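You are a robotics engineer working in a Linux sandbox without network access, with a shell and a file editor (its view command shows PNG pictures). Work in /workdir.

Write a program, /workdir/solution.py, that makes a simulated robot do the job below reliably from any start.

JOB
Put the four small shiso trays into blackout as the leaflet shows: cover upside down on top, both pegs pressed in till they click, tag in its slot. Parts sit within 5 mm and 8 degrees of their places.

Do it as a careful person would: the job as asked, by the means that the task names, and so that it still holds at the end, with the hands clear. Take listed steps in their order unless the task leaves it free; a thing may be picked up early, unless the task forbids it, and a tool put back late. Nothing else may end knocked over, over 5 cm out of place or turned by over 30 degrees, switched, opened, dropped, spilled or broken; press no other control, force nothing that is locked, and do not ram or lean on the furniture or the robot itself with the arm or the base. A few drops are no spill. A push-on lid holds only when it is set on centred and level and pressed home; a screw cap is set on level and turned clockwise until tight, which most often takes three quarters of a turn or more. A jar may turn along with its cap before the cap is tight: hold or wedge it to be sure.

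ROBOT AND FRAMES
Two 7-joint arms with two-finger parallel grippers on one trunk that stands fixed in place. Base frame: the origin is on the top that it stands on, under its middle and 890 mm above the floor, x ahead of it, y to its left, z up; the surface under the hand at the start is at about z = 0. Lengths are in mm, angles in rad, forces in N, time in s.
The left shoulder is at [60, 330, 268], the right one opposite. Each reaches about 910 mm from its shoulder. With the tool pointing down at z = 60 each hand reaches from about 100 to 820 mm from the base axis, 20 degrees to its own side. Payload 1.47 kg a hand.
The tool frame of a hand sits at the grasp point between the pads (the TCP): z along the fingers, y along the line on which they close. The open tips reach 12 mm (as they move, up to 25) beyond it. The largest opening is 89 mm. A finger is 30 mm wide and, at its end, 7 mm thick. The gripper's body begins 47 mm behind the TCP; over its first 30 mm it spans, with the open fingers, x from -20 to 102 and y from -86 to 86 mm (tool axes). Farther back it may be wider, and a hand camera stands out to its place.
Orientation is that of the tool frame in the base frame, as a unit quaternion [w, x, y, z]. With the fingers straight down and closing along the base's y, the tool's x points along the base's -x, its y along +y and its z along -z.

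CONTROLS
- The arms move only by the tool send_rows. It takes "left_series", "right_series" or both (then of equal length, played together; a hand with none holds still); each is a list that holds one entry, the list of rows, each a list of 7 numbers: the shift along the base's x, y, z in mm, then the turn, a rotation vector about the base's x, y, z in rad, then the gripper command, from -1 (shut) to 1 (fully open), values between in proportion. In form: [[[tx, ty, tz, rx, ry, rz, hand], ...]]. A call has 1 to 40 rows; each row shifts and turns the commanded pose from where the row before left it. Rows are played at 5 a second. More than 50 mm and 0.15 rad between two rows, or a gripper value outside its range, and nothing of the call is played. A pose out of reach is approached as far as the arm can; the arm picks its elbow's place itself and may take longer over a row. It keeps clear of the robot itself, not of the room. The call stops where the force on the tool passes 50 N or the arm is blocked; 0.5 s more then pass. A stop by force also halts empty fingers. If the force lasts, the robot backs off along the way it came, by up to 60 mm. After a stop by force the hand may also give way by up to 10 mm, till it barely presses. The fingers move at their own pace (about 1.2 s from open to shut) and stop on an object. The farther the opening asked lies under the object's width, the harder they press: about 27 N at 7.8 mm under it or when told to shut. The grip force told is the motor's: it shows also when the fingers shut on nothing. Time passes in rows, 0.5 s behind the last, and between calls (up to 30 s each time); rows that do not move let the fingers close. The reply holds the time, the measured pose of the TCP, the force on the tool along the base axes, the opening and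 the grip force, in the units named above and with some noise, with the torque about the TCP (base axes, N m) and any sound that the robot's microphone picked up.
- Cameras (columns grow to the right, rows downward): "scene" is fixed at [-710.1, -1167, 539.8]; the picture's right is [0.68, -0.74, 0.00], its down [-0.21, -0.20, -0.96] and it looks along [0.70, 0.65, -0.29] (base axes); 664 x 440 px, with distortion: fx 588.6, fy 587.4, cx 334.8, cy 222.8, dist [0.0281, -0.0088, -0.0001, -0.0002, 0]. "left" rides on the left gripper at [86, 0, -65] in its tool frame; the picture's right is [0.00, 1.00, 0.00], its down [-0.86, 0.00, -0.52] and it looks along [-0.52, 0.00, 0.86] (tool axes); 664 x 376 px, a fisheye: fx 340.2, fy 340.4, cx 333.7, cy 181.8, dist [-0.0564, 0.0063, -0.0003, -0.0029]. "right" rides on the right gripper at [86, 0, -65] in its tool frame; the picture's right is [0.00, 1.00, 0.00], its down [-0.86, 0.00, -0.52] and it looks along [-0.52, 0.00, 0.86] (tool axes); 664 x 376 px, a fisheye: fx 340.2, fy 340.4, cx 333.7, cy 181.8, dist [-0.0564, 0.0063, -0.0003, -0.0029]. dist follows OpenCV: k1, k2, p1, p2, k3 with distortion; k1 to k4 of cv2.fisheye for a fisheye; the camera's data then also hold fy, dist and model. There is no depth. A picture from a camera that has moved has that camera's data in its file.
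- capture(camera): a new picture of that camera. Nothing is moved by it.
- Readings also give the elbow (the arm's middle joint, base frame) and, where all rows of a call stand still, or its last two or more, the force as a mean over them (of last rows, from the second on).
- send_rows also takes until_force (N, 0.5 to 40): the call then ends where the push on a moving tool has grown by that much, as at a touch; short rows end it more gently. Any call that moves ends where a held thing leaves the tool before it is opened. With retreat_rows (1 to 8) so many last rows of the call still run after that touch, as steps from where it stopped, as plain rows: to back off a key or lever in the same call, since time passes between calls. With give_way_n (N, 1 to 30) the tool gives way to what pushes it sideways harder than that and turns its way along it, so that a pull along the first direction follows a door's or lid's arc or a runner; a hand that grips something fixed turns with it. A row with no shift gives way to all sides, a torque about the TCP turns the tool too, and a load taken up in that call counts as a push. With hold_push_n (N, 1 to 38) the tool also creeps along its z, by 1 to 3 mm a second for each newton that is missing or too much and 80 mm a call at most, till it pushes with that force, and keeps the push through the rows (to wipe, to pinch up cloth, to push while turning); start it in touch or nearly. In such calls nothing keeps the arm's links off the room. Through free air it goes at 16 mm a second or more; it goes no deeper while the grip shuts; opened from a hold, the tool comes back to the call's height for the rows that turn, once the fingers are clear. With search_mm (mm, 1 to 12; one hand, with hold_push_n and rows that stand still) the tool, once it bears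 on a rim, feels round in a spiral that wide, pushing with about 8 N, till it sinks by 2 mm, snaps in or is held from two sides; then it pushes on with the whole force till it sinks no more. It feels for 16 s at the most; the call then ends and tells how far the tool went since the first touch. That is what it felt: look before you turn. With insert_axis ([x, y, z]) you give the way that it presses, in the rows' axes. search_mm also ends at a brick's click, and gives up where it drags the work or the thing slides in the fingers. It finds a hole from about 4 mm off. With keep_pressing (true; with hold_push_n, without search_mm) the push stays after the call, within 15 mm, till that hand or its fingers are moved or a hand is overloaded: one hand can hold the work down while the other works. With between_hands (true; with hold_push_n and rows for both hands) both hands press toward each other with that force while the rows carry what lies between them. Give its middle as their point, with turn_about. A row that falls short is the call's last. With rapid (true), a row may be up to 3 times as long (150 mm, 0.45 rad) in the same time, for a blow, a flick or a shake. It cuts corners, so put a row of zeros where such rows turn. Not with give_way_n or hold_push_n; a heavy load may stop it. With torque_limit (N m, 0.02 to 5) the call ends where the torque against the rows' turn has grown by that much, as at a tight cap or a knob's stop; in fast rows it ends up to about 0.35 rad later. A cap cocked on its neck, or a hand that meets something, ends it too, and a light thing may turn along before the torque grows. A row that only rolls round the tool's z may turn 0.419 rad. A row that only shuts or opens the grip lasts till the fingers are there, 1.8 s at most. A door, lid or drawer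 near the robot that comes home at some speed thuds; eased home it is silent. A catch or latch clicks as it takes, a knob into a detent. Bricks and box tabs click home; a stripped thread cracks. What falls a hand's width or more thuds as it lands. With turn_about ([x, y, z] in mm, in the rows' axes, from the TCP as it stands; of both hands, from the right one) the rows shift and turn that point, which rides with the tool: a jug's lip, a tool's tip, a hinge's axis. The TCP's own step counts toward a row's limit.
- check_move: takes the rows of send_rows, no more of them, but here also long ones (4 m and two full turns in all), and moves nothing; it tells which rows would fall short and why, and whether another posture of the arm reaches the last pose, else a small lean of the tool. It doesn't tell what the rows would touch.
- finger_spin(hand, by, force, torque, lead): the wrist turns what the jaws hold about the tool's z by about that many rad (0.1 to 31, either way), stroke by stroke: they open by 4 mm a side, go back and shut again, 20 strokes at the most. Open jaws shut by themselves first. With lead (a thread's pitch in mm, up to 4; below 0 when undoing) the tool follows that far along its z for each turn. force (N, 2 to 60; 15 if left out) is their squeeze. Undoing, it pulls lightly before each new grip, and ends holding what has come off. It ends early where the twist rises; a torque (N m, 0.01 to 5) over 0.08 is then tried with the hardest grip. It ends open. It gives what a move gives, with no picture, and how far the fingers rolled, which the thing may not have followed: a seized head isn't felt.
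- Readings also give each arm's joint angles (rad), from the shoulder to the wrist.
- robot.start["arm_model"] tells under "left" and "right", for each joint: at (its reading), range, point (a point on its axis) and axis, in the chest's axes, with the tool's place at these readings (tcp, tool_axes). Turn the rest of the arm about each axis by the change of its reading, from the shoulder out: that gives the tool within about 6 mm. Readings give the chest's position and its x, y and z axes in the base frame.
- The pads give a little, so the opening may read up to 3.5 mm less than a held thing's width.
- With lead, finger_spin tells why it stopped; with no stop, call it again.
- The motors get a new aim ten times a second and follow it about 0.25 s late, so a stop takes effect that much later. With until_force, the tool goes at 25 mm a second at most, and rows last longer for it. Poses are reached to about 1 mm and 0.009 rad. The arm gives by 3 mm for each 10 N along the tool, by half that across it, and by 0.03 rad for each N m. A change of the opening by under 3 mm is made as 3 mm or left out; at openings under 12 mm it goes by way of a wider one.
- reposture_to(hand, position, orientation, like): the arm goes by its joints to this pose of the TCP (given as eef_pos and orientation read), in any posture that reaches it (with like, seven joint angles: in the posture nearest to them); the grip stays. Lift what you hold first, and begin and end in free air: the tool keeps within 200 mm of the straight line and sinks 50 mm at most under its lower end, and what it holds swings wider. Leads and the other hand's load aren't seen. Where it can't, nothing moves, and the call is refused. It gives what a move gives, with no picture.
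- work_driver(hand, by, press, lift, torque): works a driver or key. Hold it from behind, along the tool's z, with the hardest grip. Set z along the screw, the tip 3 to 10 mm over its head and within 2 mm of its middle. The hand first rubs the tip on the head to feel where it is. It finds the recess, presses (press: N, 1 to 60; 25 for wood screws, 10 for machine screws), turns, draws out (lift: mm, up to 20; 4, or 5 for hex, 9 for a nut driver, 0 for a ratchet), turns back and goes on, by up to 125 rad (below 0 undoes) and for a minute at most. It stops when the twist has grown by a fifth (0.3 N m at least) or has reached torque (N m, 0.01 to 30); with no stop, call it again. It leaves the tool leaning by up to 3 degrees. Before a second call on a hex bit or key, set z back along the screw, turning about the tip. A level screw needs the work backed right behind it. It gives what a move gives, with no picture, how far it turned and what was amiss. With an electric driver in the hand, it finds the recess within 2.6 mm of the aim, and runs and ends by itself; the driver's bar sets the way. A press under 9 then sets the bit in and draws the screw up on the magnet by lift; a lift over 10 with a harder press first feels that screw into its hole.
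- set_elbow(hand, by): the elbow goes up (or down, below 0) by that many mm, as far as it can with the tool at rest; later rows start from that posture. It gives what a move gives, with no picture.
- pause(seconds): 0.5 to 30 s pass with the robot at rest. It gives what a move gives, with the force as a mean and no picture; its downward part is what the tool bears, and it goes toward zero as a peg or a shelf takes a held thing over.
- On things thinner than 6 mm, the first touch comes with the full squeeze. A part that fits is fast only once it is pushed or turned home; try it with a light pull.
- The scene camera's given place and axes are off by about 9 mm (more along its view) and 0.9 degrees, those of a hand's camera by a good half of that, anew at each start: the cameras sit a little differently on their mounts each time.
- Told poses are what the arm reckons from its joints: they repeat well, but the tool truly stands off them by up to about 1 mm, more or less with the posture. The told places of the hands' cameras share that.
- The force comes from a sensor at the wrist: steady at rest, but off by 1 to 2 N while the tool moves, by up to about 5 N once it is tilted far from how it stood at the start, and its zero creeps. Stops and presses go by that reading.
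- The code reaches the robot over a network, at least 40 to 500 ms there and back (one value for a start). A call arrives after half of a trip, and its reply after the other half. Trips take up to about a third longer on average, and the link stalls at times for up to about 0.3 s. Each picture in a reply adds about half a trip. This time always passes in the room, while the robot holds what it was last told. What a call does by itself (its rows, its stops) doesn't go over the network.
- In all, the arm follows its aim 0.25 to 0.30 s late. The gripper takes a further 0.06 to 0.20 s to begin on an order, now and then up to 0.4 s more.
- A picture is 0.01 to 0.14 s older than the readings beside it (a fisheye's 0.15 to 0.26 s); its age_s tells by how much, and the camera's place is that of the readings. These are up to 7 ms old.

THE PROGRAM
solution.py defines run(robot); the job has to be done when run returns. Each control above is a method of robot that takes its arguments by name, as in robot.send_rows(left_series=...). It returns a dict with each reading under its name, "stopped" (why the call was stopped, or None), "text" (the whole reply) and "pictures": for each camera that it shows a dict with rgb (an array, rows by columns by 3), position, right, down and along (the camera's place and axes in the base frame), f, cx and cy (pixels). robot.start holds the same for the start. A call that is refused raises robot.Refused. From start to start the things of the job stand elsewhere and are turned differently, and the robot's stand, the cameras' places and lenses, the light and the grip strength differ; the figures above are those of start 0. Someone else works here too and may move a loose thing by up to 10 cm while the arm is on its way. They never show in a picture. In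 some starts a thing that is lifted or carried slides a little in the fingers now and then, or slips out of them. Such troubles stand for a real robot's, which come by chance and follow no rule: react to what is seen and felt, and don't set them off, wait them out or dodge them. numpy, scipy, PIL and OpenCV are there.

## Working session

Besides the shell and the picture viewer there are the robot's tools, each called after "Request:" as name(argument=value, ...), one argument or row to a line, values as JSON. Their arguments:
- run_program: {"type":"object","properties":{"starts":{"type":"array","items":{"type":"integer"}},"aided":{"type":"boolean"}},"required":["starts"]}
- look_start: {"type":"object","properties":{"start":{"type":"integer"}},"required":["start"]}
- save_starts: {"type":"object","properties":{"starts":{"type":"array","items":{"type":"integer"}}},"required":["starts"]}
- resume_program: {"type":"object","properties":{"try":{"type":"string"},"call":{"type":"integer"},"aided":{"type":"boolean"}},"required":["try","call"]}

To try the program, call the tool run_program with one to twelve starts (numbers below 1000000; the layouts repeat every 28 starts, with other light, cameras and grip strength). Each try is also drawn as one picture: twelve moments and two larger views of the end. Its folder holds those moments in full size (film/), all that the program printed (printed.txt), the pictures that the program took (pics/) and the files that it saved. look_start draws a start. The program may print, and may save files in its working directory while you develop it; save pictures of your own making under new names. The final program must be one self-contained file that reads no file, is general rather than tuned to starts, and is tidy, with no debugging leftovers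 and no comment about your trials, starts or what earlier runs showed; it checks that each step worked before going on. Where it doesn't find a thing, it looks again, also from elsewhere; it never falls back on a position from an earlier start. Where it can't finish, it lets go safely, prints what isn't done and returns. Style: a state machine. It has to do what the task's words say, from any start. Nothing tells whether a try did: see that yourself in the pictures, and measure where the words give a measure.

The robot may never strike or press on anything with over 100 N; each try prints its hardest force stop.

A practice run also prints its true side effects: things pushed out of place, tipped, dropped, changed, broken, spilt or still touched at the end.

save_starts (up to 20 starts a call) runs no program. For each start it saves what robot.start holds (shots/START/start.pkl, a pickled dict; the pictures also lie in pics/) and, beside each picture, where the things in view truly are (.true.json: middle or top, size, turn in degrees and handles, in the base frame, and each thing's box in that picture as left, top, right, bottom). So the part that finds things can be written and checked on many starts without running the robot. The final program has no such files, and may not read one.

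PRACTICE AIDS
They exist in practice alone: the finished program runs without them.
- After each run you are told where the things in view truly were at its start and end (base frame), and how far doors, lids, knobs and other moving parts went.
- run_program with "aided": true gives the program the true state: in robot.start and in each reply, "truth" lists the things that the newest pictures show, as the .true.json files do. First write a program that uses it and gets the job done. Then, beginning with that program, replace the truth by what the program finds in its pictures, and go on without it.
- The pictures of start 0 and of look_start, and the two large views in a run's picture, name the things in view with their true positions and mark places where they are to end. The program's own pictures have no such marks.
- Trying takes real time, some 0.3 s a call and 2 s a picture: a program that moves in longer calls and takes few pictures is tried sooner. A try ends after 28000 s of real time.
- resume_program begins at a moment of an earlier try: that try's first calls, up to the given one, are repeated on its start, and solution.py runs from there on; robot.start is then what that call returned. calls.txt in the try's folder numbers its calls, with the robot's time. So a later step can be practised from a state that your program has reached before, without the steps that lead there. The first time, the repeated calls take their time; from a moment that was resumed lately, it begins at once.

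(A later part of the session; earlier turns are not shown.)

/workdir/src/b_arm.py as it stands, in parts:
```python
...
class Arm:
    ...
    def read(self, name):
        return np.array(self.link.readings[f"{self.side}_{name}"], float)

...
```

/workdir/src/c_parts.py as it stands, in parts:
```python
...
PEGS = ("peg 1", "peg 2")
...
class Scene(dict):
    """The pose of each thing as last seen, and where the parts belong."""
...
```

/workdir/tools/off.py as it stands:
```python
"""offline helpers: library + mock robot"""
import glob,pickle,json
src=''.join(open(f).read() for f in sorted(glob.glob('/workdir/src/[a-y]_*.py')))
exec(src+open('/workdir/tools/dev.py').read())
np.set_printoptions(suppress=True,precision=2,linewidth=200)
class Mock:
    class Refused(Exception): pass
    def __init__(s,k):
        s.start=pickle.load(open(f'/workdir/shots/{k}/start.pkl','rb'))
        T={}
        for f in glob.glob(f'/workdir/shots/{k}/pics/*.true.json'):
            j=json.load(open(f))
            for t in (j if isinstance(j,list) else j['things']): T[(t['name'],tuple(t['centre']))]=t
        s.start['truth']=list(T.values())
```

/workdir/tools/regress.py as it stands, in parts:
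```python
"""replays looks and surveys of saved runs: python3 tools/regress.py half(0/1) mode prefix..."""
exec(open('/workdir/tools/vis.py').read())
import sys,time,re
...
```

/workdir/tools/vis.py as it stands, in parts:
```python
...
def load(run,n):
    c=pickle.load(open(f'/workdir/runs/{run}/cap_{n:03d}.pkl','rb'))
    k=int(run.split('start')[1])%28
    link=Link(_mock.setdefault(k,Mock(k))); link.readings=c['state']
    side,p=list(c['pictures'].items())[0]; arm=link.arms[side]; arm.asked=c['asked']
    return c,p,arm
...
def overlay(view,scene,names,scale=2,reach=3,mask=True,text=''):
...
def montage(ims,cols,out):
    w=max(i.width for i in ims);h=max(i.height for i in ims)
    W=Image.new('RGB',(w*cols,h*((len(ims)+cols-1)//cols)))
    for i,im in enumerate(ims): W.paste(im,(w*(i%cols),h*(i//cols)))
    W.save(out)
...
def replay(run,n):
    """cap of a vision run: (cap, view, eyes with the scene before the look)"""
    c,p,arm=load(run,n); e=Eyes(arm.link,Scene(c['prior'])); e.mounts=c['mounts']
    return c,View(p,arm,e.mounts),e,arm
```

View /workdir/runs/058_start124/film.png

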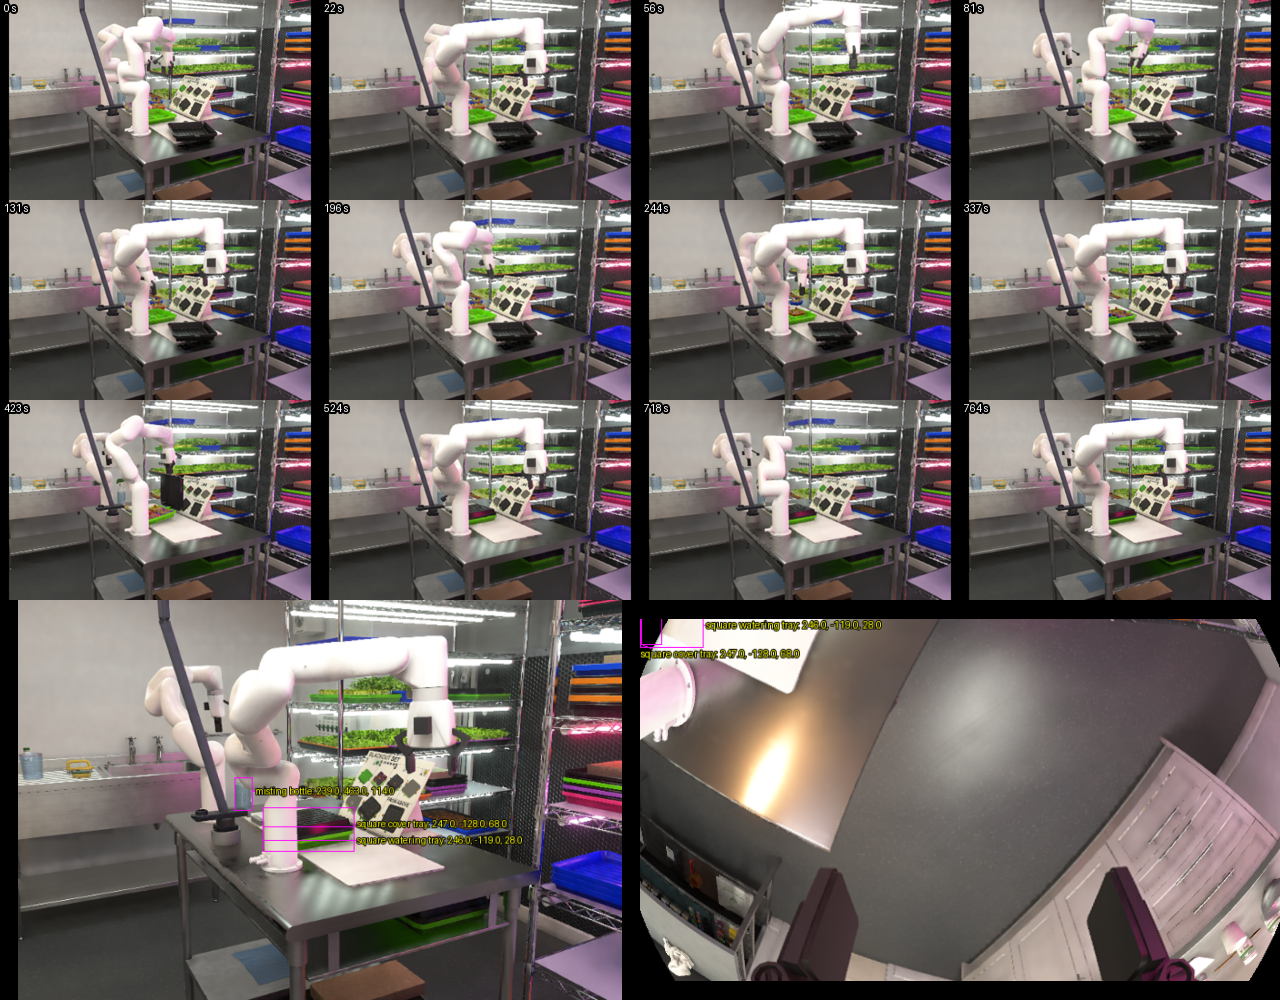

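```bash
cd /workdir; cat tools/vis.py; cat src/d_shapes.py
```

```text
"""offline vision helpers"""
import os; os.environ['OMP_NUM_THREADS']='1'
exec(open('/workdir/tools/off.py').read())
from PIL import Image, ImageDraw
_mock={}
def load(run,n):
    c=pickle.load(open(f'/workdir/runs/{run}/cap_{n:03d}.pkl','rb'))
    k=int(run.split('start')[1])%28
    link=Link(_mock.setdefault(k,Mock(k))); link.readings=c['state']
    side,p=list(c['pictures'].items())[0]; arm=link.arms[side]; arm.asked=c['asked']
    return c,p,arm
def fresh(): return {s:level([0,0,0],0) for s in SIDES}
def truth_scene(run):
    return true_scene(type('L',(),dict(readings=Mock(int(run.split('start')[1])%28).start)))
def overlay(view,scene,names,scale=2,reach=3,mask=True,text=''):
    img=view.rgb.copy()
    if mask: img=img*(0.75+0.25*view.clear[...,None])+(1-view.clear[...,None])*vec(0.0,0.12,0.2)
    im=Image.fromarray((img*255).clip(0,255).astype(np.uint8)).resize((int(664*scale),int(376*scale)),Image.BICUBIC); d=ImageDraw.Draw(im)
    for n in names:
        if n not in scene or n not in SHAPES: continue
        e=view.edges(scene,n,reach)
        if not len(e.points): continue
        for p,o,s in zip((view.project(e.points)+.5)*scale,e.offsets,e.strengths):
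            d.rectangle([p[0]-.6,p[1]-.6,p[0]+.6,p[1]+.6],fill=(0,255,255) if s>.5 and abs(o)<1.2 else (255,0,0) if s>.5 else (120,0,255))
    im=im.rotate(180); ImageDraw.Draw(im).text((3,3),text,fill=(255,255,0)); return im
def montage(ims,cols,out):
    w=max(i.width for i in ims);h=max(i.height for i in ims)
    W=Image.new('RGB',(w*cols,h*((len(ims)+cols-1)//cols)))
    for i,im in enumerate(ims): W.paste(im,(w*(i%cols),h*(i//cols)))
    W.save(out)
RUNS=[f'033_start{k}' for k in range(6)]+[f'036_start{k}' for k in (6,7,9,10,12,14,15)]
def zoom(view,scene,name,half=45,scale=4,draw=True,text=''):
    c=view.project(scene[name][0]+scene[name][1][:,2]*(25 if name=='tag' else 0))
    x0,y0=int(c[0]-half),int(c[1]-half)
    im=Image.fromarray((view.rgb*255).astype(np.uint8)).crop((x0,y0,x0+2*half,y0+2*half)).resize((2*half*scale,)*2,Image.BICUBIC); d=ImageDraw.Draw(im)
    if draw:
        e=view.edges(scene,name,3)
        if len(e.points):
          for p,o,s in zip((view.project(e.points)+.5-[x0,y0])*scale,e.offsets,e.strengths):
            d.rectangle([p[0]-.6,p[1]-.6,p[0]+.6,p[1]+.6],fill=(0,255,255) if s>.5 and abs(o)<1.2 else (255,0,0) if s>.5 else (120,0,255))
    im=im.rotate(180); ImageDraw.Draw(im).text((3,3),text,fill=(255,255,0)); return im
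def replay(run,n):
    """cap of a vision run: (cap, view, eyes with the scene before the look)"""
    c,p,arm=load(run,n); e=Eyes(arm.link,Scene(c['prior'])); e.mounts=c['mounts']
    return c,View(p,arm,e.mounts),e,arm


# ---------------------------------------------------------------- how the things look

# Hue and its spread in degrees, and the saturation from which a pixel counts in full.
HUES = {"green": (97, 22, 0.5), "orange": (29, 11, 0.5), "yellow": (46, 11, 0.5), "blue": (225, 18, 0.5), "purple": (290, 20, 0.33),
        "pink": (335, 16, 0.5), "moss": (115, 18, 0.3)}


def ramp(value, zero, one):
    return np.clip((value - zero) / (one - zero), 0, 1)


def likeness(colour, rgb):
    """How much pixels (rows, columns, 3; from 0 to 1) look like a colour."""
    hue, saturation, value = cv2.split(cv2.cvtColor(rgb, cv2.COLOR_RGB2HSV))
    if colour in HUES:
        middle, width, vivid = HUES[colour]
        return ramp(np.abs(wrap(hue - middle, 360)), 1.8 * width, width) * ramp(saturation, 0.4 * vivid, vivid) * ramp(value, 0.06, 0.14)
    light = rgb @ np.float32([0.3, 0.5, 0.2])
    if colour == "black":
        return -1.2 * np.log(light + 0.12) - 1.5 * likeness("green", rgb)
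    if colour == "grey":
        return -2.5 * np.log(light + 0.04) * ramp(saturation, 0.5, 0.3)
    return ramp(np.log(light + 0.04), -1.3, -0.3) * ramp(saturation, 0.5, 0.3) * 1.5


class Solid:
    """A convex piece of a thing. Its outline is sought in its colour; one without a colour only hides others.

    A piece that `stands_out` shows also in front of the thing's other pieces; `opening` is the half side of a square hole in its top."""

    def __init__(self, colour, *corners, stands_out=False, opening=0):
        corners = np.vstack(corners)
        hull = ConvexHull(corners)
        face, k = np.nonzero(hull.neighbors > np.arange(len(hull.neighbors))[:, None])
        self.colour, self.stands_out, self.opening, self.middle = colour, stands_out, opening, corners.mean(0)
        self.radius = np.linalg.norm(corners - self.middle, axis=1).max()
        self.planes = np.unique(hull.equations.round(6), axis=0)
        self.sides = hull.equations[[face, hull.neighbors[face, k]]]
        self.ends = corners[[hull.simplices[face, (k + 1) % 3], hull.simplices[face, (k + 2) % 3]]]

    def outline(self, eye, spacing):
        """Points on the outline as seen from `eye`, so many rad apart, and the outward normals there."""
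        facing = self.sides @ np.r_[eye, 1] > 0
        a, b = self.ends[:, facing[0] != facing[1]]
        across = np.cross(unit(a - eye), unit(b - eye))
        lengths = np.linalg.norm(across, axis=1)
        total = np.r_[0, np.cumsum(lengths)]
        at = np.arange(spacing / 2, total[-1], max(spacing, total[-1] / 200))
        k = np.searchsorted(total, at) - 1
        points, normals = a[k] + (b - a)[k] * ((at - total[k]) / lengths[k])[:, None], across[k] / lengths[k, None]
        return points, normals * np.sign(((points - self.middle) * normals).sum(1, keepdims=True))

    def depths(self, eye, rays):
        """How far unit rays from `eye` go till they meet the piece."""
        depths, offset = np.full(len(rays), np.inf), self.middle - eye
        near = np.flatnonzero(np.maximum(rays @ offset, 0) ** 2 >= offset @ offset - self.radius ** 2)
        if len(near):
            rate = rays[near] @ self.planes[:, :3].T
            at = -(self.planes @ np.r_[eye, 1]) / np.where(rate == 0, 1e-12, rate)
            first, last = np.where(rate < 0, at, -np.inf).max(1), np.where(rate < 0, np.inf, at).min(1)
            solid = np.abs(eye[:2] + rays[near, :2] * first[:, None]).max(1) >= self.opening if self.opening else True
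            depths[near] = np.where((first < last) & (first > 0) & solid, first, np.inf)
        return depths


def ring(half, radius, z, centre=(0, 0), steps=4):
    """Corners of a level rectangle with these half sides, rounded in so many steps."""
    return np.array([heading((quarter + k / steps) * 90 * DEG) * radius + [*centre + vec(*signs) * (np.array(half) - radius), z]
                     for quarter, signs in enumerate([(1, 1), (-1, 1), (-1, -1), (1, -1)]) for k in range(steps + 1)])


def disc(radius, z, centre=(0, 0)):
    return ring(radius, radius, z, centre, 5)


def block(xs, ys, zs):
    return np.array(list(itertools.product(xs, ys, zs)), float)


def shell(colour, tub, opening):
    """The watering tray or the cover: skirt, tub and two ears."""
    return [Solid(colour, ring(119.4, 24.5, 0, steps=3), ring(119.6, 24.7, -12.3, steps=3), opening=opening),
            Solid(tub, ring(108.5, 13, -12.3, steps=3), ring(103, 11, -38.5, steps=3)),
            *[Solid(colour, disc(12.75, 0.6, (0, end * HOLE)), disc(12.75, -5.2, (0, end * HOLE)), block((-11, 11), [end * 119], (0.6, -5.2)))
              for end in (1, -1)]]


def pot(colour):
    """A small tray: rim, tub, knob and seedlings."""
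    return [Solid(colour, ring(53.1, 21.6, 29.8, steps=3), ring(53.5, 22, 26.9, steps=3)), Solid(None, ring(46, 14, 26.9), ring(43, 14, 0)),
            Solid(colour, disc(9, 63), disc(6, 30), stands_out=True), Solid(None, ring(40, 10, 30), ring(38, 10, 42))]


@functools.lru_cache
def lettering(step):
    """The print on either face of the tag's plate, without the plate's rim, in pixels of `step` mm."""
    face = np.ones((240, 420), np.float32)
    words = [("S", 24, 96), ("H", 108, 181), ("I", 195, 213), ("S", 228, 300), ("O", 305, 394), ("DARK", 27, 180), ("2", 197, 228), ("DAYS", 244, 392)]
    for k, (word, left, right) in enumerate(words):
        top, bottom = (17, 104) if k < 5 else (165, 207)
        ink = cv2.putText(np.zeros((120, 400), np.uint8), word, (10, 100), cv2.FONT_HERSHEY_SIMPLEX, 3, 255, 13)
        x, y, width, height = cv2.boundingRect(ink)
        face[top:bottom, left:right] -= cv2.resize(ink[y:y + height, x:x + width], (right - left, bottom - top)) / 255
    return cv2.resize(face, None, fx=0.1 / step, fy=0.1 / step, interpolation=cv2.INTER_AREA)


GRAIN = np.random.default_rng(0).normal(0, 0.008, (128, 128)).astype(np.float32)
SHAPES = {
    "tray": shell("green", None, 110) + [Solid("green", block((124, 137), (-9.7, 9.7), (1.2, -26.5))), Solid("green", block((119, 125), (-9.7, 9.7), (1.2, -10)))],
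    "cover": shell("black", "black", 0),
    **{colour: pot(colour) for colour in SEATS},
    **dict.fromkeys(PEGS, [Solid("yellow", disc(9.25, -0.2), disc(7.8, 9)), Solid("yellow", disc(7.8, 9), disc(9.25, 16.2), disc(8.45, 18.4)),
                           Solid("yellow", disc(3.7, 0), disc(3.7, -12.7), disc(1.5, -17.65))]),
    "tag": [Solid("white", block((-1.5, 1.5), (-23, 23), (22, 50))), Solid(None, block((-1.5, 1.5), (-5, 5), (0, 22)))],
    "board": [Solid("white", ring((160.3, 460.3), 14, 0), ring((160.3, 460.3), 14, -1)),
              Solid("grey", block((-150, -126.4), (235, 335), (0, 20.5)), stands_out=True),
              Solid("grey", block((-145.3, -131.3), (389.7, 410.5), (0, 26.3)), stands_out=True)],
    "leaflet": [Solid("white", block((0, 1), (-211, 211), (0, 304)) @ LEAFLET_LEAN.T)],
    "bottle": [Solid("moss", [(x, y, z) for x, z in ((-33.6, 208), (-33.6, 228.3), (37, 225), (48, 190)) for y in (-11.4, 11.4)])]}
```

```bash
cd /workdir; cat src/e_eyes.py
```

```text
# ---------------------------------------------------------------- seeing

Edges = collections.namedtuple("Edges", "points steps offsets strengths")

LOOKALIKES = {"peg": (*SEATS, *PEGS, "leaflet"), "bottle": ("tray", "leaflet"), "leaflet": ("board",),
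              "board": ("tray", "cover", *SEATS)}


class View:
    """A picture of a hand's camera; `mounts` holds for each hand how its camera sits off the place told."""

    def __init__(self, picture, arm, mounts):
        self.picture, self.side, self.mounts, self.f = picture, arm.side, mounts, picture["f"]
        self.rgb = picture["rgb"].astype(np.float32) / 255
        self.paleness = self.rgb.mean(2)
        self.told = arm.pose[0] + arm.pose[1] @ CAMERA_PLACE, np.column_stack([picture[axis] for axis in ("right", "down", "along")])
        self.clear = self.mask_robot(arm)

    @property
    def pose(self):
        return compose(self.told, self.mounts[self.side])

    def project(self, points):
        (eye, axes), lens = self.pose, self.picture
        x, y, z = np.moveaxis((points - eye) @ axes, -1, 0)
        aside = np.hypot(x, y) + 1e-9
        angle = np.minimum(np.arctan2(aside, z), 1.3)
        bent = angle * np.polyval([*lens["dist"][3::-1], 1], angle * angle) / aside
        return np.stack([lens["f"] * x * bent + lens["cx"], lens["fy"] * y * bent + lens["cy"]], -1).astype(np.float32)

    def behind(self, point, z):
        """The point at height z that shows where the given one does."""
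        eye = self.pose[0]
        return eye + (point - eye) * (z - eye[2]) / (point - eye)[2]

    def sample(self, image, points):
        """Values of an image at points (rows, columns, 3) of the room."""
        return cv2.remap(image, self.project(points), None, cv2.INTER_LINEAR)

    def blot(self, mask, spheres):
        eye, axes = self.pose
        local = (spheres[:, :3] - eye) @ axes
        for centre, radius, pixel in zip(local, spheres[:, 3], self.project(spheres[:, :3])):
            distance = np.linalg.norm(centre)
            if distance > 1.5 * radius and centre[2] > 0.3 * distance:
                cv2.circle(mask, pixel.round().astype(int).tolist(), int(self.f * np.arcsin(radius / distance)), 0, -1)

    def mask_robot(self, arm):
        """1 where the picture shows neither the robot nor the dark rim of the lens."""
        mask = np.zeros(self.rgb.shape[:2], np.float32)
        cv2.circle(mask, (int(self.picture["cx"]), int(self.picture["cy"])), int(self.f * 0.99), 1, -1)
        mask[[0, -1]] = mask[:, [0, -1]] = 0
        self.blot(mask, np.column_stack(arm.other.body(shape=hand_spheres(arm.other.opening))))
        self.blot(mask, np.column_stack(arm.body())[:10])
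        gap, tip, (position, axes) = arm.opening / 2, tip_length(arm.opening), arm.pose
        for s in (1, -1):
            for finger in (block((-15.5, 15.5), (s * (gap - 0.5), s * (gap + 8)), (tip + 0.5, tip - 12)),
                           block((-15.5, 15.5), (s * (gap - 0.5), s * (gap + 14)), (tip - 10, tip - 42)),
                           block((-14, 14), (s * (gap + 2), s * (gap + 22)), (tip - 38, tip - 62))):
                cv2.fillConvexPoly(mask, cv2.convexHull(self.project(finger @ axes.T + position).round().astype(np.int32)), 0)
        return mask

    def unexplained(self, scene, name):
        """The clear part of the picture, less what shows things that could be taken for the named one."""
        mask = self.clear.copy()
        for other in LOOKALIKES.get(kind(name), ("leaflet",)):
            if other in scene:
                points = np.vstack([solid.outline((self.pose[0] - scene[other][0]) @ scene[other][1], 0.03)[0] for solid in SHAPES[other]])
                points = points @ scene[other][1].T + scene[other][0]
                points = points[(points - self.pose[0]) @ self.pose[1][:, 2] > 0]
                if len(points):
                    cv2.fillConvexPoly(mask, cv2.convexHull(self.project(points).round().astype(np.int32)), 0)
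        return mask

    def sharpness(self, points):
        """The weight of this view for points: 1 at 400 mm, more from nearer by."""
        return 400 ** 2 / ((points - self.pose[0]) ** 2).sum(-1)

    def depths(self, scene, names, points):
        """How far the rays toward points go till they meet one of the named things."""
        eye = self.pose[0]
        rays, depths = unit(points - eye), np.full(len(points), np.inf)
        for name in names:
            position, axes = scene[name]
            for solid in SHAPES.get(name, ()):
                depths = np.minimum(depths, solid.depths((eye - position) @ axes, rays @ axes))
        return depths

    def shows(self, scene, name, point):
        """Whether a point of a thing is in view, hidden neither by the robot nor by other things."""
        depth = self.depths(scene, scene.keys() - {name}, point[None])[0]
        return self.sample(self.clear, point[None, None]).item() > 0.99 and depth > np.linalg.norm(point - self.pose[0]) - 3

    def outline(self, scene, name):
        """The outline of a thing as far as it should show: points, their steps of one pixel outward, and the piece of each."""
        eye, (position, axes) = self.pose[0], scene[name]
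        found = [(*solid.outline((eye - position) @ axes, 2.5 / self.f), k) for k, solid in enumerate(SHAPES[name]) if solid.colour]
        points, normals = (np.vstack([part[j] for part in found]) @ axes.T for j in (0, 1))
        points, pieces = points + position, np.concatenate([np.full(len(part[0]), part[2]) for part in found])
        distances = np.linalg.norm(points - eye, axis=1)
        steps = normals * distances[:, None] / self.f
        shows = self.sample(self.clear, points[:, None] + steps[:, None] * vec(-3, 3)[:, None]).min(1) > 0.99
        others = [other for other in scene if other != name]
        for offset in (-1.5, 2):
            shows[shows] = self.depths(scene, others, (points + steps * offset)[shows]) > distances[shows] - 1.5
        limits = np.where(np.array([solid.stands_out for solid in SHAPES[name]])[pieces], distances - 1.5, np.inf)
        for k, solid in enumerate(SHAPES[name]):
            shows &= (pieces == k) | (solid.depths((eye - position) @ axes, unit(points + steps * 2 - eye) @ axes) >= limits)
        return points[shows], steps[shows], pieces[shows]

    def edges(self, scene, name, reach):
        """For each point of the outline, the best fitting edge within `reach` pixels: how far out it lies and how clear it is."""
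        points, steps, pieces = self.outline(scene, name)
        offsets, strengths = np.zeros((2, len(points)))
        along = np.arange(-reach - 4, reach + 4.1, 0.5)
        for k in np.unique(pieces):
            rows = np.flatnonzero(pieces == k)
            profile = self.sample(self.rgb, points[rows, None] + steps[rows, None] * along[:, None])
            inside = cv2.blur(likeness(SHAPES[name][k].colour, profile), (5, 1))
            fall = np.minimum(inside[:, 5:-11] - inside[:, 11:-5], 1)
            contrast = np.linalg.norm(profile[:, 7:-9] - profile[:, 9:-7], axis=2)
            fitness = fall * contrast / (contrast + 0.1) * (1 - 0.4 * (along[8:-8] / reach) ** 2)
            best = fitness.argmax(1)
            window = profile[np.arange(len(rows))[:, None], best[:, None] + np.arange(3, 14)]
            swing = window[:, 1:3].mean(1) - window[:, 8:10].mean(1)
            slope = np.maximum(np.einsum("nkc,nc->nk", window[:, :-2] - window[:, 2:], swing), 0) ** 2
            offsets[rows] = along[best + 8] + slope @ np.arange(-2, 2.1, 0.5) / (slope.sum(1) + 1e-12)
            strengths[rows] = ramp(fall[np.arange(len(rows)), best], 0.12, 0.45)
        return Edges(points, steps, offsets, strengths)


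def nudged(pose, twist):
    return pose[0] + twist[:3], turn(twist[3:]) @ pose[1]


def twist_to(pose, goal):
    return np.r_[goal[0] - pose[0], rotvec(goal[1] @ pose[1].T)]


def stiffness(shifts, turns, axes=np.eye(3)):
    """How firmly a pose is known, from its spread along (mm) and about (degrees) the axes."""
    return np.kron(np.diag([1, 0]), axes / np.square(shifts) @ axes.T) + np.kron(np.diag([0, 1]), axes / np.square(vec(*turns) * DEG) @ axes.T)


MOUNT_STIFFNESS, STEADY = stiffness((4, 4, 8), (0.5, 0.5, 0.5)), stiffness((1.5, 1.5, 3), (10, 10, 10))
# In pixels: the noise of an edge's place, and how much larger or smaller the light makes a whole outline look.
EDGE_NOISE, SWELL = 1.2, 0.35


def adjust(scene, views, beliefs, reaches, calibrate=False):
    """Moves things till their outlines fit the edges in the views. `beliefs` gives a pose and its stiffness for each of them.

    With `calibrate`, the cameras' mounts are fitted too."""
    mounts = views[0].mounts if calibrate else {}
    poses, beliefs = collections.ChainMap(scene, mounts), beliefs | dict.fromkeys(mounts, (level([0, 0, 0], 0), MOUNT_STIFFNESS))
    columns = {name: slice(7 * k, 7 * k + 6) for k, name in enumerate(beliefs)}
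    firmness = block_diag(*(block_diag(firm, SWELL ** -2) for _, firm in beliefs.values()))
    for reach in reaches:
        rates, offsets, strengths = [], [], []
        for view, name in itertools.product(views, [name for name in beliefs if name in scene]):
            edges, (eye, _), told = view.edges(scene, name, reach), view.pose, view.told[1]
            normals = edges.steps / (edges.steps ** 2).sum(1, keepdims=True)
            rate = np.zeros((len(normals), len(firmness)))
            rate[:, columns[name]] = np.hstack([normals, np.cross(edges.points - scene[name][0], normals)])
            rate[:, columns[name].stop] = 1
            if calibrate:
                rate[:, columns[view.side]] = -np.hstack([normals @ told, np.cross(edges.points - eye, normals) @ told])
            rates.append(rate), offsets.append(edges.offsets), strengths.append(edges.strengths)
        rates, offsets, strengths = np.vstack(rates), np.concatenate(offsets), np.concatenate(strengths)
        pull = firmness @ np.concatenate([np.r_[twist_to(poses[name], pose), 0] for name, (pose, _) in beliefs.items()])
        twists = np.zeros(len(pull))
        for scale in np.geomspace(reach, 0.5 + reach / 12, 5):
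            weighted = rates.T * strengths / (1 + ((offsets - rates @ twists) / scale) ** 2) ** 2 / EDGE_NOISE ** 2
            twists = np.linalg.solve(weighted @ rates + firmness, weighted @ offsets + pull)
        for name in beliefs:
            (mounts if name in mounts else scene)[name] = nudged(poses[name], twists[columns[name]])


def support(scene, views, name):
    """How many points of a thing's outline lie on an edge, and how many should."""
    edges = [view.edges(scene, name, 2) for view in views]
    return sum(e.strengths @ np.exp(-(e.offsets / 1.4) ** 2) for e in edges), sum(len(e.offsets) for e in edges)


def plan_outline(name, pose, spacing):
    """Points on a thing's outline as seen from above, and the bearings of the outward normals there."""
    eye, colour, found = (Z * 5000 - pose[0]) @ pose[1], SHAPES[name][0].colour, []
    for solid in SHAPES[name]:
        if solid.colour == colour:
            points, normals = solid.outline(eye, spacing / 5000)
            rays = unit(points + normals * spacing / 3 - eye)
            free = np.all([np.isinf(other.depths(eye, rays)) for other in SHAPES[name] if other.colour == colour], 0)
            found.append(np.column_stack([points @ pose[1].T + pose[0], bearing(pose[1] @ normals.T)])[free])
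    return np.vstack(found)


def slopes(views, images, grid):
    """How a colour falls off on a level grid, toward each of 16 bearings; images hold its likeness and a mask."""
    total, weights = 0, 0.05
    for view, image in zip(views, images):
        flat, mask = cv2.split(view.sample(image, grid))
        weight = (cv2.erode(mask, None) > 0.9) * view.sharpness(grid).astype(np.float32)
        slope = np.array([cv2.Sobel(flat, -1, 0, 1), cv2.Sobel(flat, -1, 1, 0)]) / -4
        total, weights = total + slope * weight * 1.5 / (np.hypot(*slope) + 0.5), weights + weight
    return np.tensordot(np.float32([heading(k * np.pi / 8)[:2] for k in range(16)]), total / weights, 1)


def peaks(scene, views, name, stance, centre, half, count):
    """Poses, turned from a stance about the vertical, at which the views show a thing's colour within its outline."""
    step, period = SEARCH[kind(name)]
    points = plan_outline(name, stance, 2 * step)
    size = np.linalg.norm(points[:, :2], axis=1).max()
    pad = int(size / step) + 2
    xs, ys = (np.arange(-(h // step) - pad, h // step + pad + 1) * step + c for c, h in zip(centre, half))
    images = [cv2.blur(np.dstack([likeness(SHAPES[name][0].colour, view.rgb), view.unexplained(scene, name)]), (3, 3)) for view in views]
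    heights = np.round(points[:, 2] / (4 * step))
    maps = {z: slopes(views, images, np.stack(np.meshgrid(xs, ys, [points[heights == z, 2].mean()], indexing="ij"), -1)[:, :, 0])
            for z in np.unique(heights)}
    yaws = np.linspace(0, period, int(period * size / step / 1.5) + 1, endpoint=False)
    votes = np.zeros((len(yaws), len(xs) - 2 * pad, len(ys) - 2 * pad), np.float32)
    for vote, yaw in zip(votes, yaws):
        cells = np.round(points[:, :3] @ turn(Z * yaw).T / step).astype(int) + pad
        for (i, j, _), z, k in zip(cells, heights, np.round((points[:, 3] + yaw) / np.pi * 8).astype(int) % 16):
            vote += maps[z][k, i:i + vote.shape[0], j:j + vote.shape[1]]
    best, found = votes.max(0) / len(points), []
    while len(found) < count and best.max() > 0.08:
        i, j = np.unravel_index(best.argmax(), best.shape)
        found.append(compose(level([xs[i + pad], ys[j + pad], 0], yaws[votes[:, i, j].argmax()]), stance))
        best[max(i - 5, 0):i + 6, max(j - 5, 0):j + 6] = 0
    return found


def dark_room(views, obstacles, low, counts):
    """For the cells of a grid from `low` up: how surely each is dark in all views, without being within a known thing."""
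    cells = low + CELL * np.moveaxis(np.indices(counts), 0, -1)
    sums = 0
    for view in views:
        dark = ramp(np.log(cv2.morphologyEx(view.rgb.max(2), cv2.MORPH_OPEN, np.ones((7, 7))) + 0.12), -0.7, -1.3)
        sums += view.sample(np.dstack([dark, np.ones_like(dark)]) * view.clear[..., None], cells.reshape(len(cells), -1, 3))
    free = np.all([box.distance(cells) > 0 for box in obstacles], 0)
    return np.pad(((sums[..., 0] / (sums[..., 1] + 0.6)).reshape(counts) ** 3 * free)[1:-1, 1:-1, 1:-1], 1)


def dark_slabs(scene, views, centre, half, count):
    """Poses of any tilt in which the cover fills dark room and has lighter room round its rim; found by random climbs."""
    low, rng = vec(*centre - half - 150, -CELL), np.random.default_rng(len(views))
    room = dark_room(views, scene.obstacles("unseen") + ROBOT_STAND, low, (*((half + 150) * 2 // CELL).astype(int), 28))
    inside = np.vstack([ring(110, 20, 14), ring(97, 10, -14), block(range(-80, 81, 40), range(-110, 111, 55), [0])])
    outside = np.vstack([ring(135, 25, 14), block((-135, 135), (-60, 0, 60), [14]), block((-60, 60), (-135, 135), [14])])
< truncated lines 252-259 >
... rotations = Rotation.random(len(positions), rng)
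    best = np.argsort(darkness(outside) / 2 - darkness(inside))[:60]
    for spread in np.geomspace(25, 3, 10):
        kin, strays = np.repeat(best, 80), rng.normal(0, spread, (2, 60 * 80, 3))
        strays[:, ::80] = 0
        positions, rotations = positions[kin] + strays[0], Rotation.from_rotvec(strays[1] / 120) * rotations[kin]
        scores = darkness(inside) - darkness(outside) / 2
        best = sorted(np.arange(0, len(kin), 80) + scores.reshape(60, 80).argmax(1), key=lambda k: -scores[k])
    found = []
    for pose in zip(positions[best], rotations[best].as_matrix()):
        if all(np.linalg.norm(pose[0] - other[0]) > 20 or np.abs(pose[1].T @ other[1]).max(0).min() < 0.97 for other in found):
            found.append(pose)
    return [compose(pose, level(Z * TRAY_DEPTH / 2, 0)) for pose in found[:count]]


def find_print(view, pose, half, step):
    """Seeks the tag's print `half` mm around a pose, in the plane of the face that is turned to the camera.

    Gives how well the lines and their letters match, over how many pixels, and the pose. Some grain keeps blank areas from matching."""
    position, axes = pose if (view.pose[0] - pose[0]) @ pose[1][:, 0] > 0 else spun(pose, np.pi)
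    middle, pad = position + axes @ PLATE_MIDDLE, int(half / step)
    strides = view.project(middle + axes.T[1:]) - view.project(middle)
    blur = np.clip(0.7 / np.linalg.norm(strides, axis=1), 0.55, 4) / step
    model = cv2.GaussianBlur(lettering(step), None, blur[0], sigmaY=blur[1])
    downs, rights = ((np.arange(-pad, n + pad) - (n - 1) / 2) * step for n in model.shape)
    flat = view.sample(view.paleness, middle - downs[:, None, None] * axes[:, 2] + rights[:, None] * axes[:, 1]) + GRAIN[:len(downs), :len(rights)]
    letters = [image - cv2.blur(image, (int(9 / step), 1)) for image in (flat, model)]
    scores = (cv2.matchTemplate(flat, model, cv2.TM_CCOEFF_NORMED) + cv2.matchTemplate(*letters, cv2.TM_CCOEFF_NORMED)) / 2
    _, score, _, (right, down) = cv2.minMaxLoc(scores)
    area = abs(np.linalg.det(strides)) * model.size * step ** 2
    return score * area / (area + 40), area, shifted(pose, axes @ vec(0, right - pad, pad - down) * step)


def ink_spots(view, mask, centre, half, count):
    """Points a little over the top behind which a view shows fine dark marks on white."""
    paper = cv2.morphologyEx(view.rgb, cv2.MORPH_CLOSE, np.ones((7, 7)))
    ink = np.minimum(1 - view.rgb[..., 1] / (paper[..., 1] + 0.01), 0.3) * likeness("white", paper) * cv2.erode(mask, None, iterations=4)
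    grid = np.stack(np.meshgrid(*(np.arange(c - h, c + h, 4) for c, h in zip(centre, half)), [40.0], indexing="ij"), -1)[:, :, 0]
    density, found = view.sample(cv2.GaussianBlur(ink, None, 6), grid), []
    while len(found) < count and density.max() > 0.02:
        found.append(grid[np.unravel_index(density.argmax(), density.shape)])
        density[np.linalg.norm(grid - found[-1], axis=2) < 30] = 0
    return found


# For each kind: the grid step of a search, and the turn after which the outline is about the same.
SEARCH = {"board": (6, np.pi), "leaflet": (10, 2 * np.pi), "bottle": (5, 2 * np.pi), "tray": (6, np.pi / 2), "cover": (6, np.pi / 2),
          "pot": (4, np.pi / 2), "peg": (2.5, 2 * np.pi)}
# The ways in which a kind may lie or stand, the usual one first.
STANCES = {"board": [level([0, 0, 8], 0)], "leaflet": [level([0, 0, 0], 0)], "bottle": [level([0, 0, 0], 0)], "tray": [level([0, 0, 48], 0)],
           "cover": [level([0, 0, 48], 0), (Z * 8, TURNED_OVER[1]), (Z * 48, TURNED_OVER[1])], "pot": [level([0, 0, 8], 0), level([0, 0, 45], 0)],
           "peg": [(Z * 17, LYING), level([0, 0, 29], 0), (Z * 26, TURNED_OVER[1]), level([0, 0, 58], 0), (Z * 97, LYING), (Z * 106, TURNED_OVER[1])],
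           "tag": [LYING, *(turn(X * angle * DEG) for angle in (0, 90, -90, 180))]}
TABLE, CELL = (vec(330, 0), vec(330, 850)), 12
WIDE, NARROW = (12, 7, 4, 2.5, 2), (4, 2.5, 2)
SLIDES = [vec(x, 0, z) for x, z in ((0, 0), (6, 0), (-6, 0), (0, 6), (0, -6))]
# The least merit of a sighting that is believed, for each kind, and of one that needs no second thought.
FAIR, GOOD = {"board": 0.35, "leaflet": 0.4, "bottle": 0.4, "tray": 0.45, "cover": 0.3, "pot": 0.45, "peg": 0.5, "tag": 0.55}, 0.7
Sighting = collections.namedtuple("Sighting", "pose hits count")


def merit(sighting):
    return sighting.hits / (sighting.count + 8)


def worth(sighting):
    return sighting.hits * merit(sighting)


class Eyes:
    """Finds the things in the pictures of the hands' cameras and keeps the scene up to date."""

    def __init__(self, link, scene):
        self.link, self.scene = link, scene
        self.mounts = dict.fromkeys(SIDES, level([0, 0, 0], 0))

    def picture(self, arm):
        self.link.rest()
        return View(self.link.robot.capture(camera=arm.side)["pictures"][arm.side], arm, self.mounts)

    def fit(self, name, views, pose, firmness, reaches):
        trial = Scene(self.scene, **{name: pose})
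        adjust(trial, views, {name: (pose, firmness)}, reaches)
        return Sighting(trial[name], *support(trial, views, name))

    def flat(self, name, pose):
        """The stiffness of a thing that lies flat."""
        if kind(name) in SMALL:
            return stiffness((1, 1, 4), (1, 1, 1)) if stands(pose) and pose[0][2] > 45 else stiffness((8, 8, 0.05), (0.15, 0.15, 24))
        return stiffness((8, 8, 0.02), (0.02, 0.02, 4))

    def sight(self, name, views, pose, reaches=WIDE):
        """Fits a thing near a pose: as lying flat or, if that fits much better, as tilted."""
        if name == "tag":
            return self.sight_tag(views, pose)
        rest = self.scene.resting(name, pose)
        flat = self.fit(name, views, rest, self.flat(name, rest), reaches)
        if merit(flat) > 0.8 or kind(name) not in ("pot", "cover", "peg"):
            return flat
        lean = 15 if kind(name) == "peg" else 5
        tilted = self.fit(name, views, pose if apart(pose, rest) > 3 else flat.pose, stiffness((8, 8, 5), (lean,) * 3), reaches)
        if name in PEGS and leans(tilted.pose):
            tilted = tilted._replace(pose=spun(tilted.pose, bearing(tilted.pose[1][2])))
        return tilted if merit(tilted) > 1.1 * merit(flat) + 0.02 else flat

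    def sight_tag(self, views, pose):
        """Fits the tag's print near a pose, in the views that show its face."""
        views = [view for view in views if view.shows(self.scene, "tag", plate(pose)) and find_print(view, pose, 0, 1)[1] > 150]
        if not views:
            return Sighting(pose, 0, 0)
        view = max(views, key=lambda view: find_print(view, pose, 12, 1)[0])
        rest = self.on_ray(view, find_print(view, pose, 12, 1)[2])

        def moved(twist):
            axes = turn(twist[3:] / 25) @ rest[1]
            return tag_at(plate(rest) + twist[:3], axes)

        def cost(twist):
            matches = [find_print(view, moved(twist), 0, 0.5)[0] for view in views]
            return 0.01 * np.log1p(twist[2:5] @ twist[2:5]) - np.sum(np.maximum(matches, 0) ** 2)

        best = moved(minimize(cost, np.zeros(6), method="Nelder-Mead", options={"initial_simplex": np.eye(7, 6) * 1.5, "xatol": 0.1}).x)
        return Sighting(best, 100 * max(find_print(view, best, 0, 0.5)[0] for view in views), 92)

    def on_ray(self, view, pose):
        """The resting pose in which the tag shows at the same place in a view."""
        for _ in range(2):
            rest = self.scene.resting("tag", pose)
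            pose = tag_at(view.behind(plate(pose), plate(rest)[2]), rest[1])
        return pose

    def search_tag(self, views, centre, half):
        """Sightings of the tag in its holder, in its slot and in each stance wherever there is ink."""
        matches = []
        for view in views:
            spots = ink_spots(view, view.unexplained(self.scene, "tag"), centre, half, 5)
            for spot, z, stance, yaw in itertools.product(spots, (25, 110), STANCES["tag"], np.arange(0, 360, 12) * DEG):
                axes = turn(Z * yaw) @ stance
                if axes[:, 0] @ unit(view.pose[0] - spot) > 0.2:
                    matches.append(find_print(view, self.on_ray(view, tag_at(view.behind(spot, z), axes)), 10, 1))
        poses = [pose for _, _, pose in sorted(matches, key=lambda match: -match[0])[:4]]
        return [self.sight_tag(views, pose) for pose in (self.scene.holder(), self.scene.slot(), *poses)]

    def search_tilted(self, scene, views, centre, half):
        """Sightings of the cover wherever it leans, with either side up and its ears either way."""
        loose, over = stiffness((20, 20, 20), (12, 12, 12)), (Z * -TRAY_DEPTH, TURNED_OVER[1])
        firsts = [self.fit("cover", views, pose, loose, (24, 16, 10, 6, 4)) for pose in dark_slabs(scene, views, vec(*centre), vec(*half), 8)]
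        return [self.fit("cover", views, spun(pose, quarter), loose, (16, *WIDE)) for first in sorted(firsts, key=worth)[-2:]
                for pose in (first.pose, compose(first.pose, over)) for quarter in (0, 90 * DEG)]

    def search(self, name, views, centre=TABLE[0], half=TABLE[1]):
        """The best sighting of a thing within a region, given by its middle and half sides."""
        others = Scene({other: pose for other, pose in self.scene.items() if other != name})
        found = [Sighting(None, 0, 0)]
        if not views:
            return found[0]
        if name == "tag":
            return max(found + self.search_tag(views, centre, half), key=merit)
        if name in self.scene:
            found.append(self.sight(name, views, self.scene[name]))
        for stance in STANCES[kind(name)]:
            for pose in peaks(others, views, name, stance, centre, half, 4 if kind(name) in ("peg", "board", "bottle") else 2):
                rest = others.resting(name, pose)
                first = self.fit(name, views, rest, self.flat(name, rest), WIDE[:3])
                turns = np.arange(0, 2 * np.pi - 0.1, SEARCH[kind(name)][1]) if kind(name) != "pot" and merit(first) > 0.25 else [0]
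                found += [self.sight(name, views, (first.pose[0], turn(Z * angle) @ first.pose[1]), WIDE[1:]) for angle in turns]
            twins = [pose[0] for other, pose in others.items() if kind(other) == kind(name) == "peg"]
            found = [seen for seen in found if not seen.pose or all(np.linalg.norm(seen.pose[0] - twin) > 14 for twin in twins)]
            if merit(max(found, key=worth)) > GOOD + 0.05:
                break
        if name == "cover" and len(views) > 2 and merit(max(found, key=worth)) < GOOD:
            found += [self.sight(name, views, max(self.search_tilted(others, views, centre, half), key=worth).pose, NARROW)]
        return max(found, key=worth)

    def accept(self, name, sighting):
        """Enters a sighting in the scene if it is believable, and tells whether it is."""
        if merit(sighting) < FAIR[kind(name)]:
            return False
        self.scene[name] = sighting.pose
        return True

    def follow(self, name, view):
        """Measures a thing anew if it is in view; tells whether it has kept track.

        It takes clear signs to give up the place at which the thing was last seen."""
        pose, seen = self.scene[name], self.glance(name, view)
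        if seen.count < 15:
            return True
        rivals = (lambda: self.sight(name, [view], pose), lambda: self.search(name, [view], pose[0][:2], (130, 130)))
        for rival in rivals if name in PARTS else ():
            if merit(seen) < GOOD:
                other = rival()
                seen = other if worth(other) > 1.3 * worth(seen) + 5 and merit(other) > FAIR[kind(name)] else seen
        quarters = np.round(bearing(pose[1][:, 0] @ seen.pose[1]) / (90 * DEG))
        if quarters and name in ("tray", "cover"):
            seen = self.sight(name, [view], spun(seen.pose, quarters * 90 * DEG), NARROW)
        return self.accept(name, seen) or merit(seen) > FAIR[kind(name)] / 2

    def glance(self, name, view):
        """The best sighting of a thing very near its last place; from above, the tag shows its edge against a block that it stands in."""
        pose = self.scene[name]
        if name != "tag":
            return self.fit(name, [view], pose, self.flat(name, pose) + STEADY, NARROW)
        if place := self.scene.socket(pose):
            edge = self.fit(name, [view], place, stiffness((1, 0.3, 0.3), (0.3, 1, 1), place[1]), NARROW)
            return Sighting(place, min(edge.hits, 15) * 5, 92 if edge.count > 12 else 0)
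        return self.sight_tag([view], pose)

    def follow_held(self, name, view, axes):
        """Measures how a part lies between fingers with these axes."""
        if name != "tag":
            fits = [self.fit(name, [view], shifted(self.scene[name], axes @ slide), stiffness((2, 0.7, 2), (1.5, 6, 1.5), axes), WIDE) for slide in SLIDES]
            seen = max(fits, key=lambda seen: merit(seen) + 0.1 * (seen is fits[0]))
            if merit(seen) > FAIR[kind(name)] / 2:
                self.scene[name] = seen.pose

    def review(self, arm, names, held):
        """Takes a picture, measures the held part and the named things and checks the other parts; returns those that it misses."""
        view = self.picture(arm)
        if held:
            self.follow_held(held, view, arm.pose[1])
        missed = {name for name in names if not self.follow(name, view)}
        others = {name: self.glance(name, view) for name in self.scene if name in PARTS and name not in (*names, held, "tag")}
        return missed | {name for name, seen in others.items() if seen.count > 60 and merit(seen) < 0.15}

    def discover(self, names, views):
        """Seeks things all over the top; returns those that it does not find."""
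        for name in names:
            if not self.accept(name, self.search(name, views)):
                self.scene.pop(name, None)
        return [name for name in names if name not in self.scene]

    def calibrate(self, views):
        """Fits the cameras' mounts together with the large things that are known."""
        beliefs = {}
        for name in ("board", "tray", "cover", *SEATS):
            if name in self.scene:
                pose, rest = self.scene[name], self.scene.resting(name, self.scene[name])
                beliefs[name] = (rest, self.flat(name, rest)) if apart(pose, rest) < 2.5 else (pose, stiffness((8, 8, 3), (3, 3, 8)))
        adjust(self.scene, views, beliefs, WIDE, calibrate=True)

    def survey(self, views):
        """Finds the large things, first roughly, which tells how the cameras sit; returns those that it does not find."""
        for name in ("tray", *SEATS, "board"):
            if pose := self.search(name, views).pose:
                self.scene[name] = pose
        self.calibrate(views)
        return self.discover(("tray", "cover", "board", *SEATS, "leaflet", "bottle"), views)
```

```bash
cd /workdir; cat > /tmp/v1.py <<'E'
exec(open('/workdir/tools/vis.py').read())
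ims=[]
def after(run,n):
    c=pickle.load(open(f'/workdir/runs/{run}/cap_{n+1:03d}.pkl','rb')); return Scene(c['prior'])
for n in (50,57,58,60,61,64):
    c,v,e,a=replay('058_start129',n); s=after('058_start129',n)
    im=Image.fromarray((v.rgb**0.6*255).astype(np.uint8)); v.rgb0=v.rgb
    o=overlay(v,s,['cover','tray',*PEGS],scale=1.2,text=str(n),mask=False); ims.append(o)
montage(ims,2,'/workdir/view/a.png')
c,v,e,a=replay('058_start124',45); overlay(v,after('058_start124',45),[],scale=1.2,mask=False).save('/workdir/view/b.png')
E
python3 /tmp/v1.py
```

```text
(no output)
```

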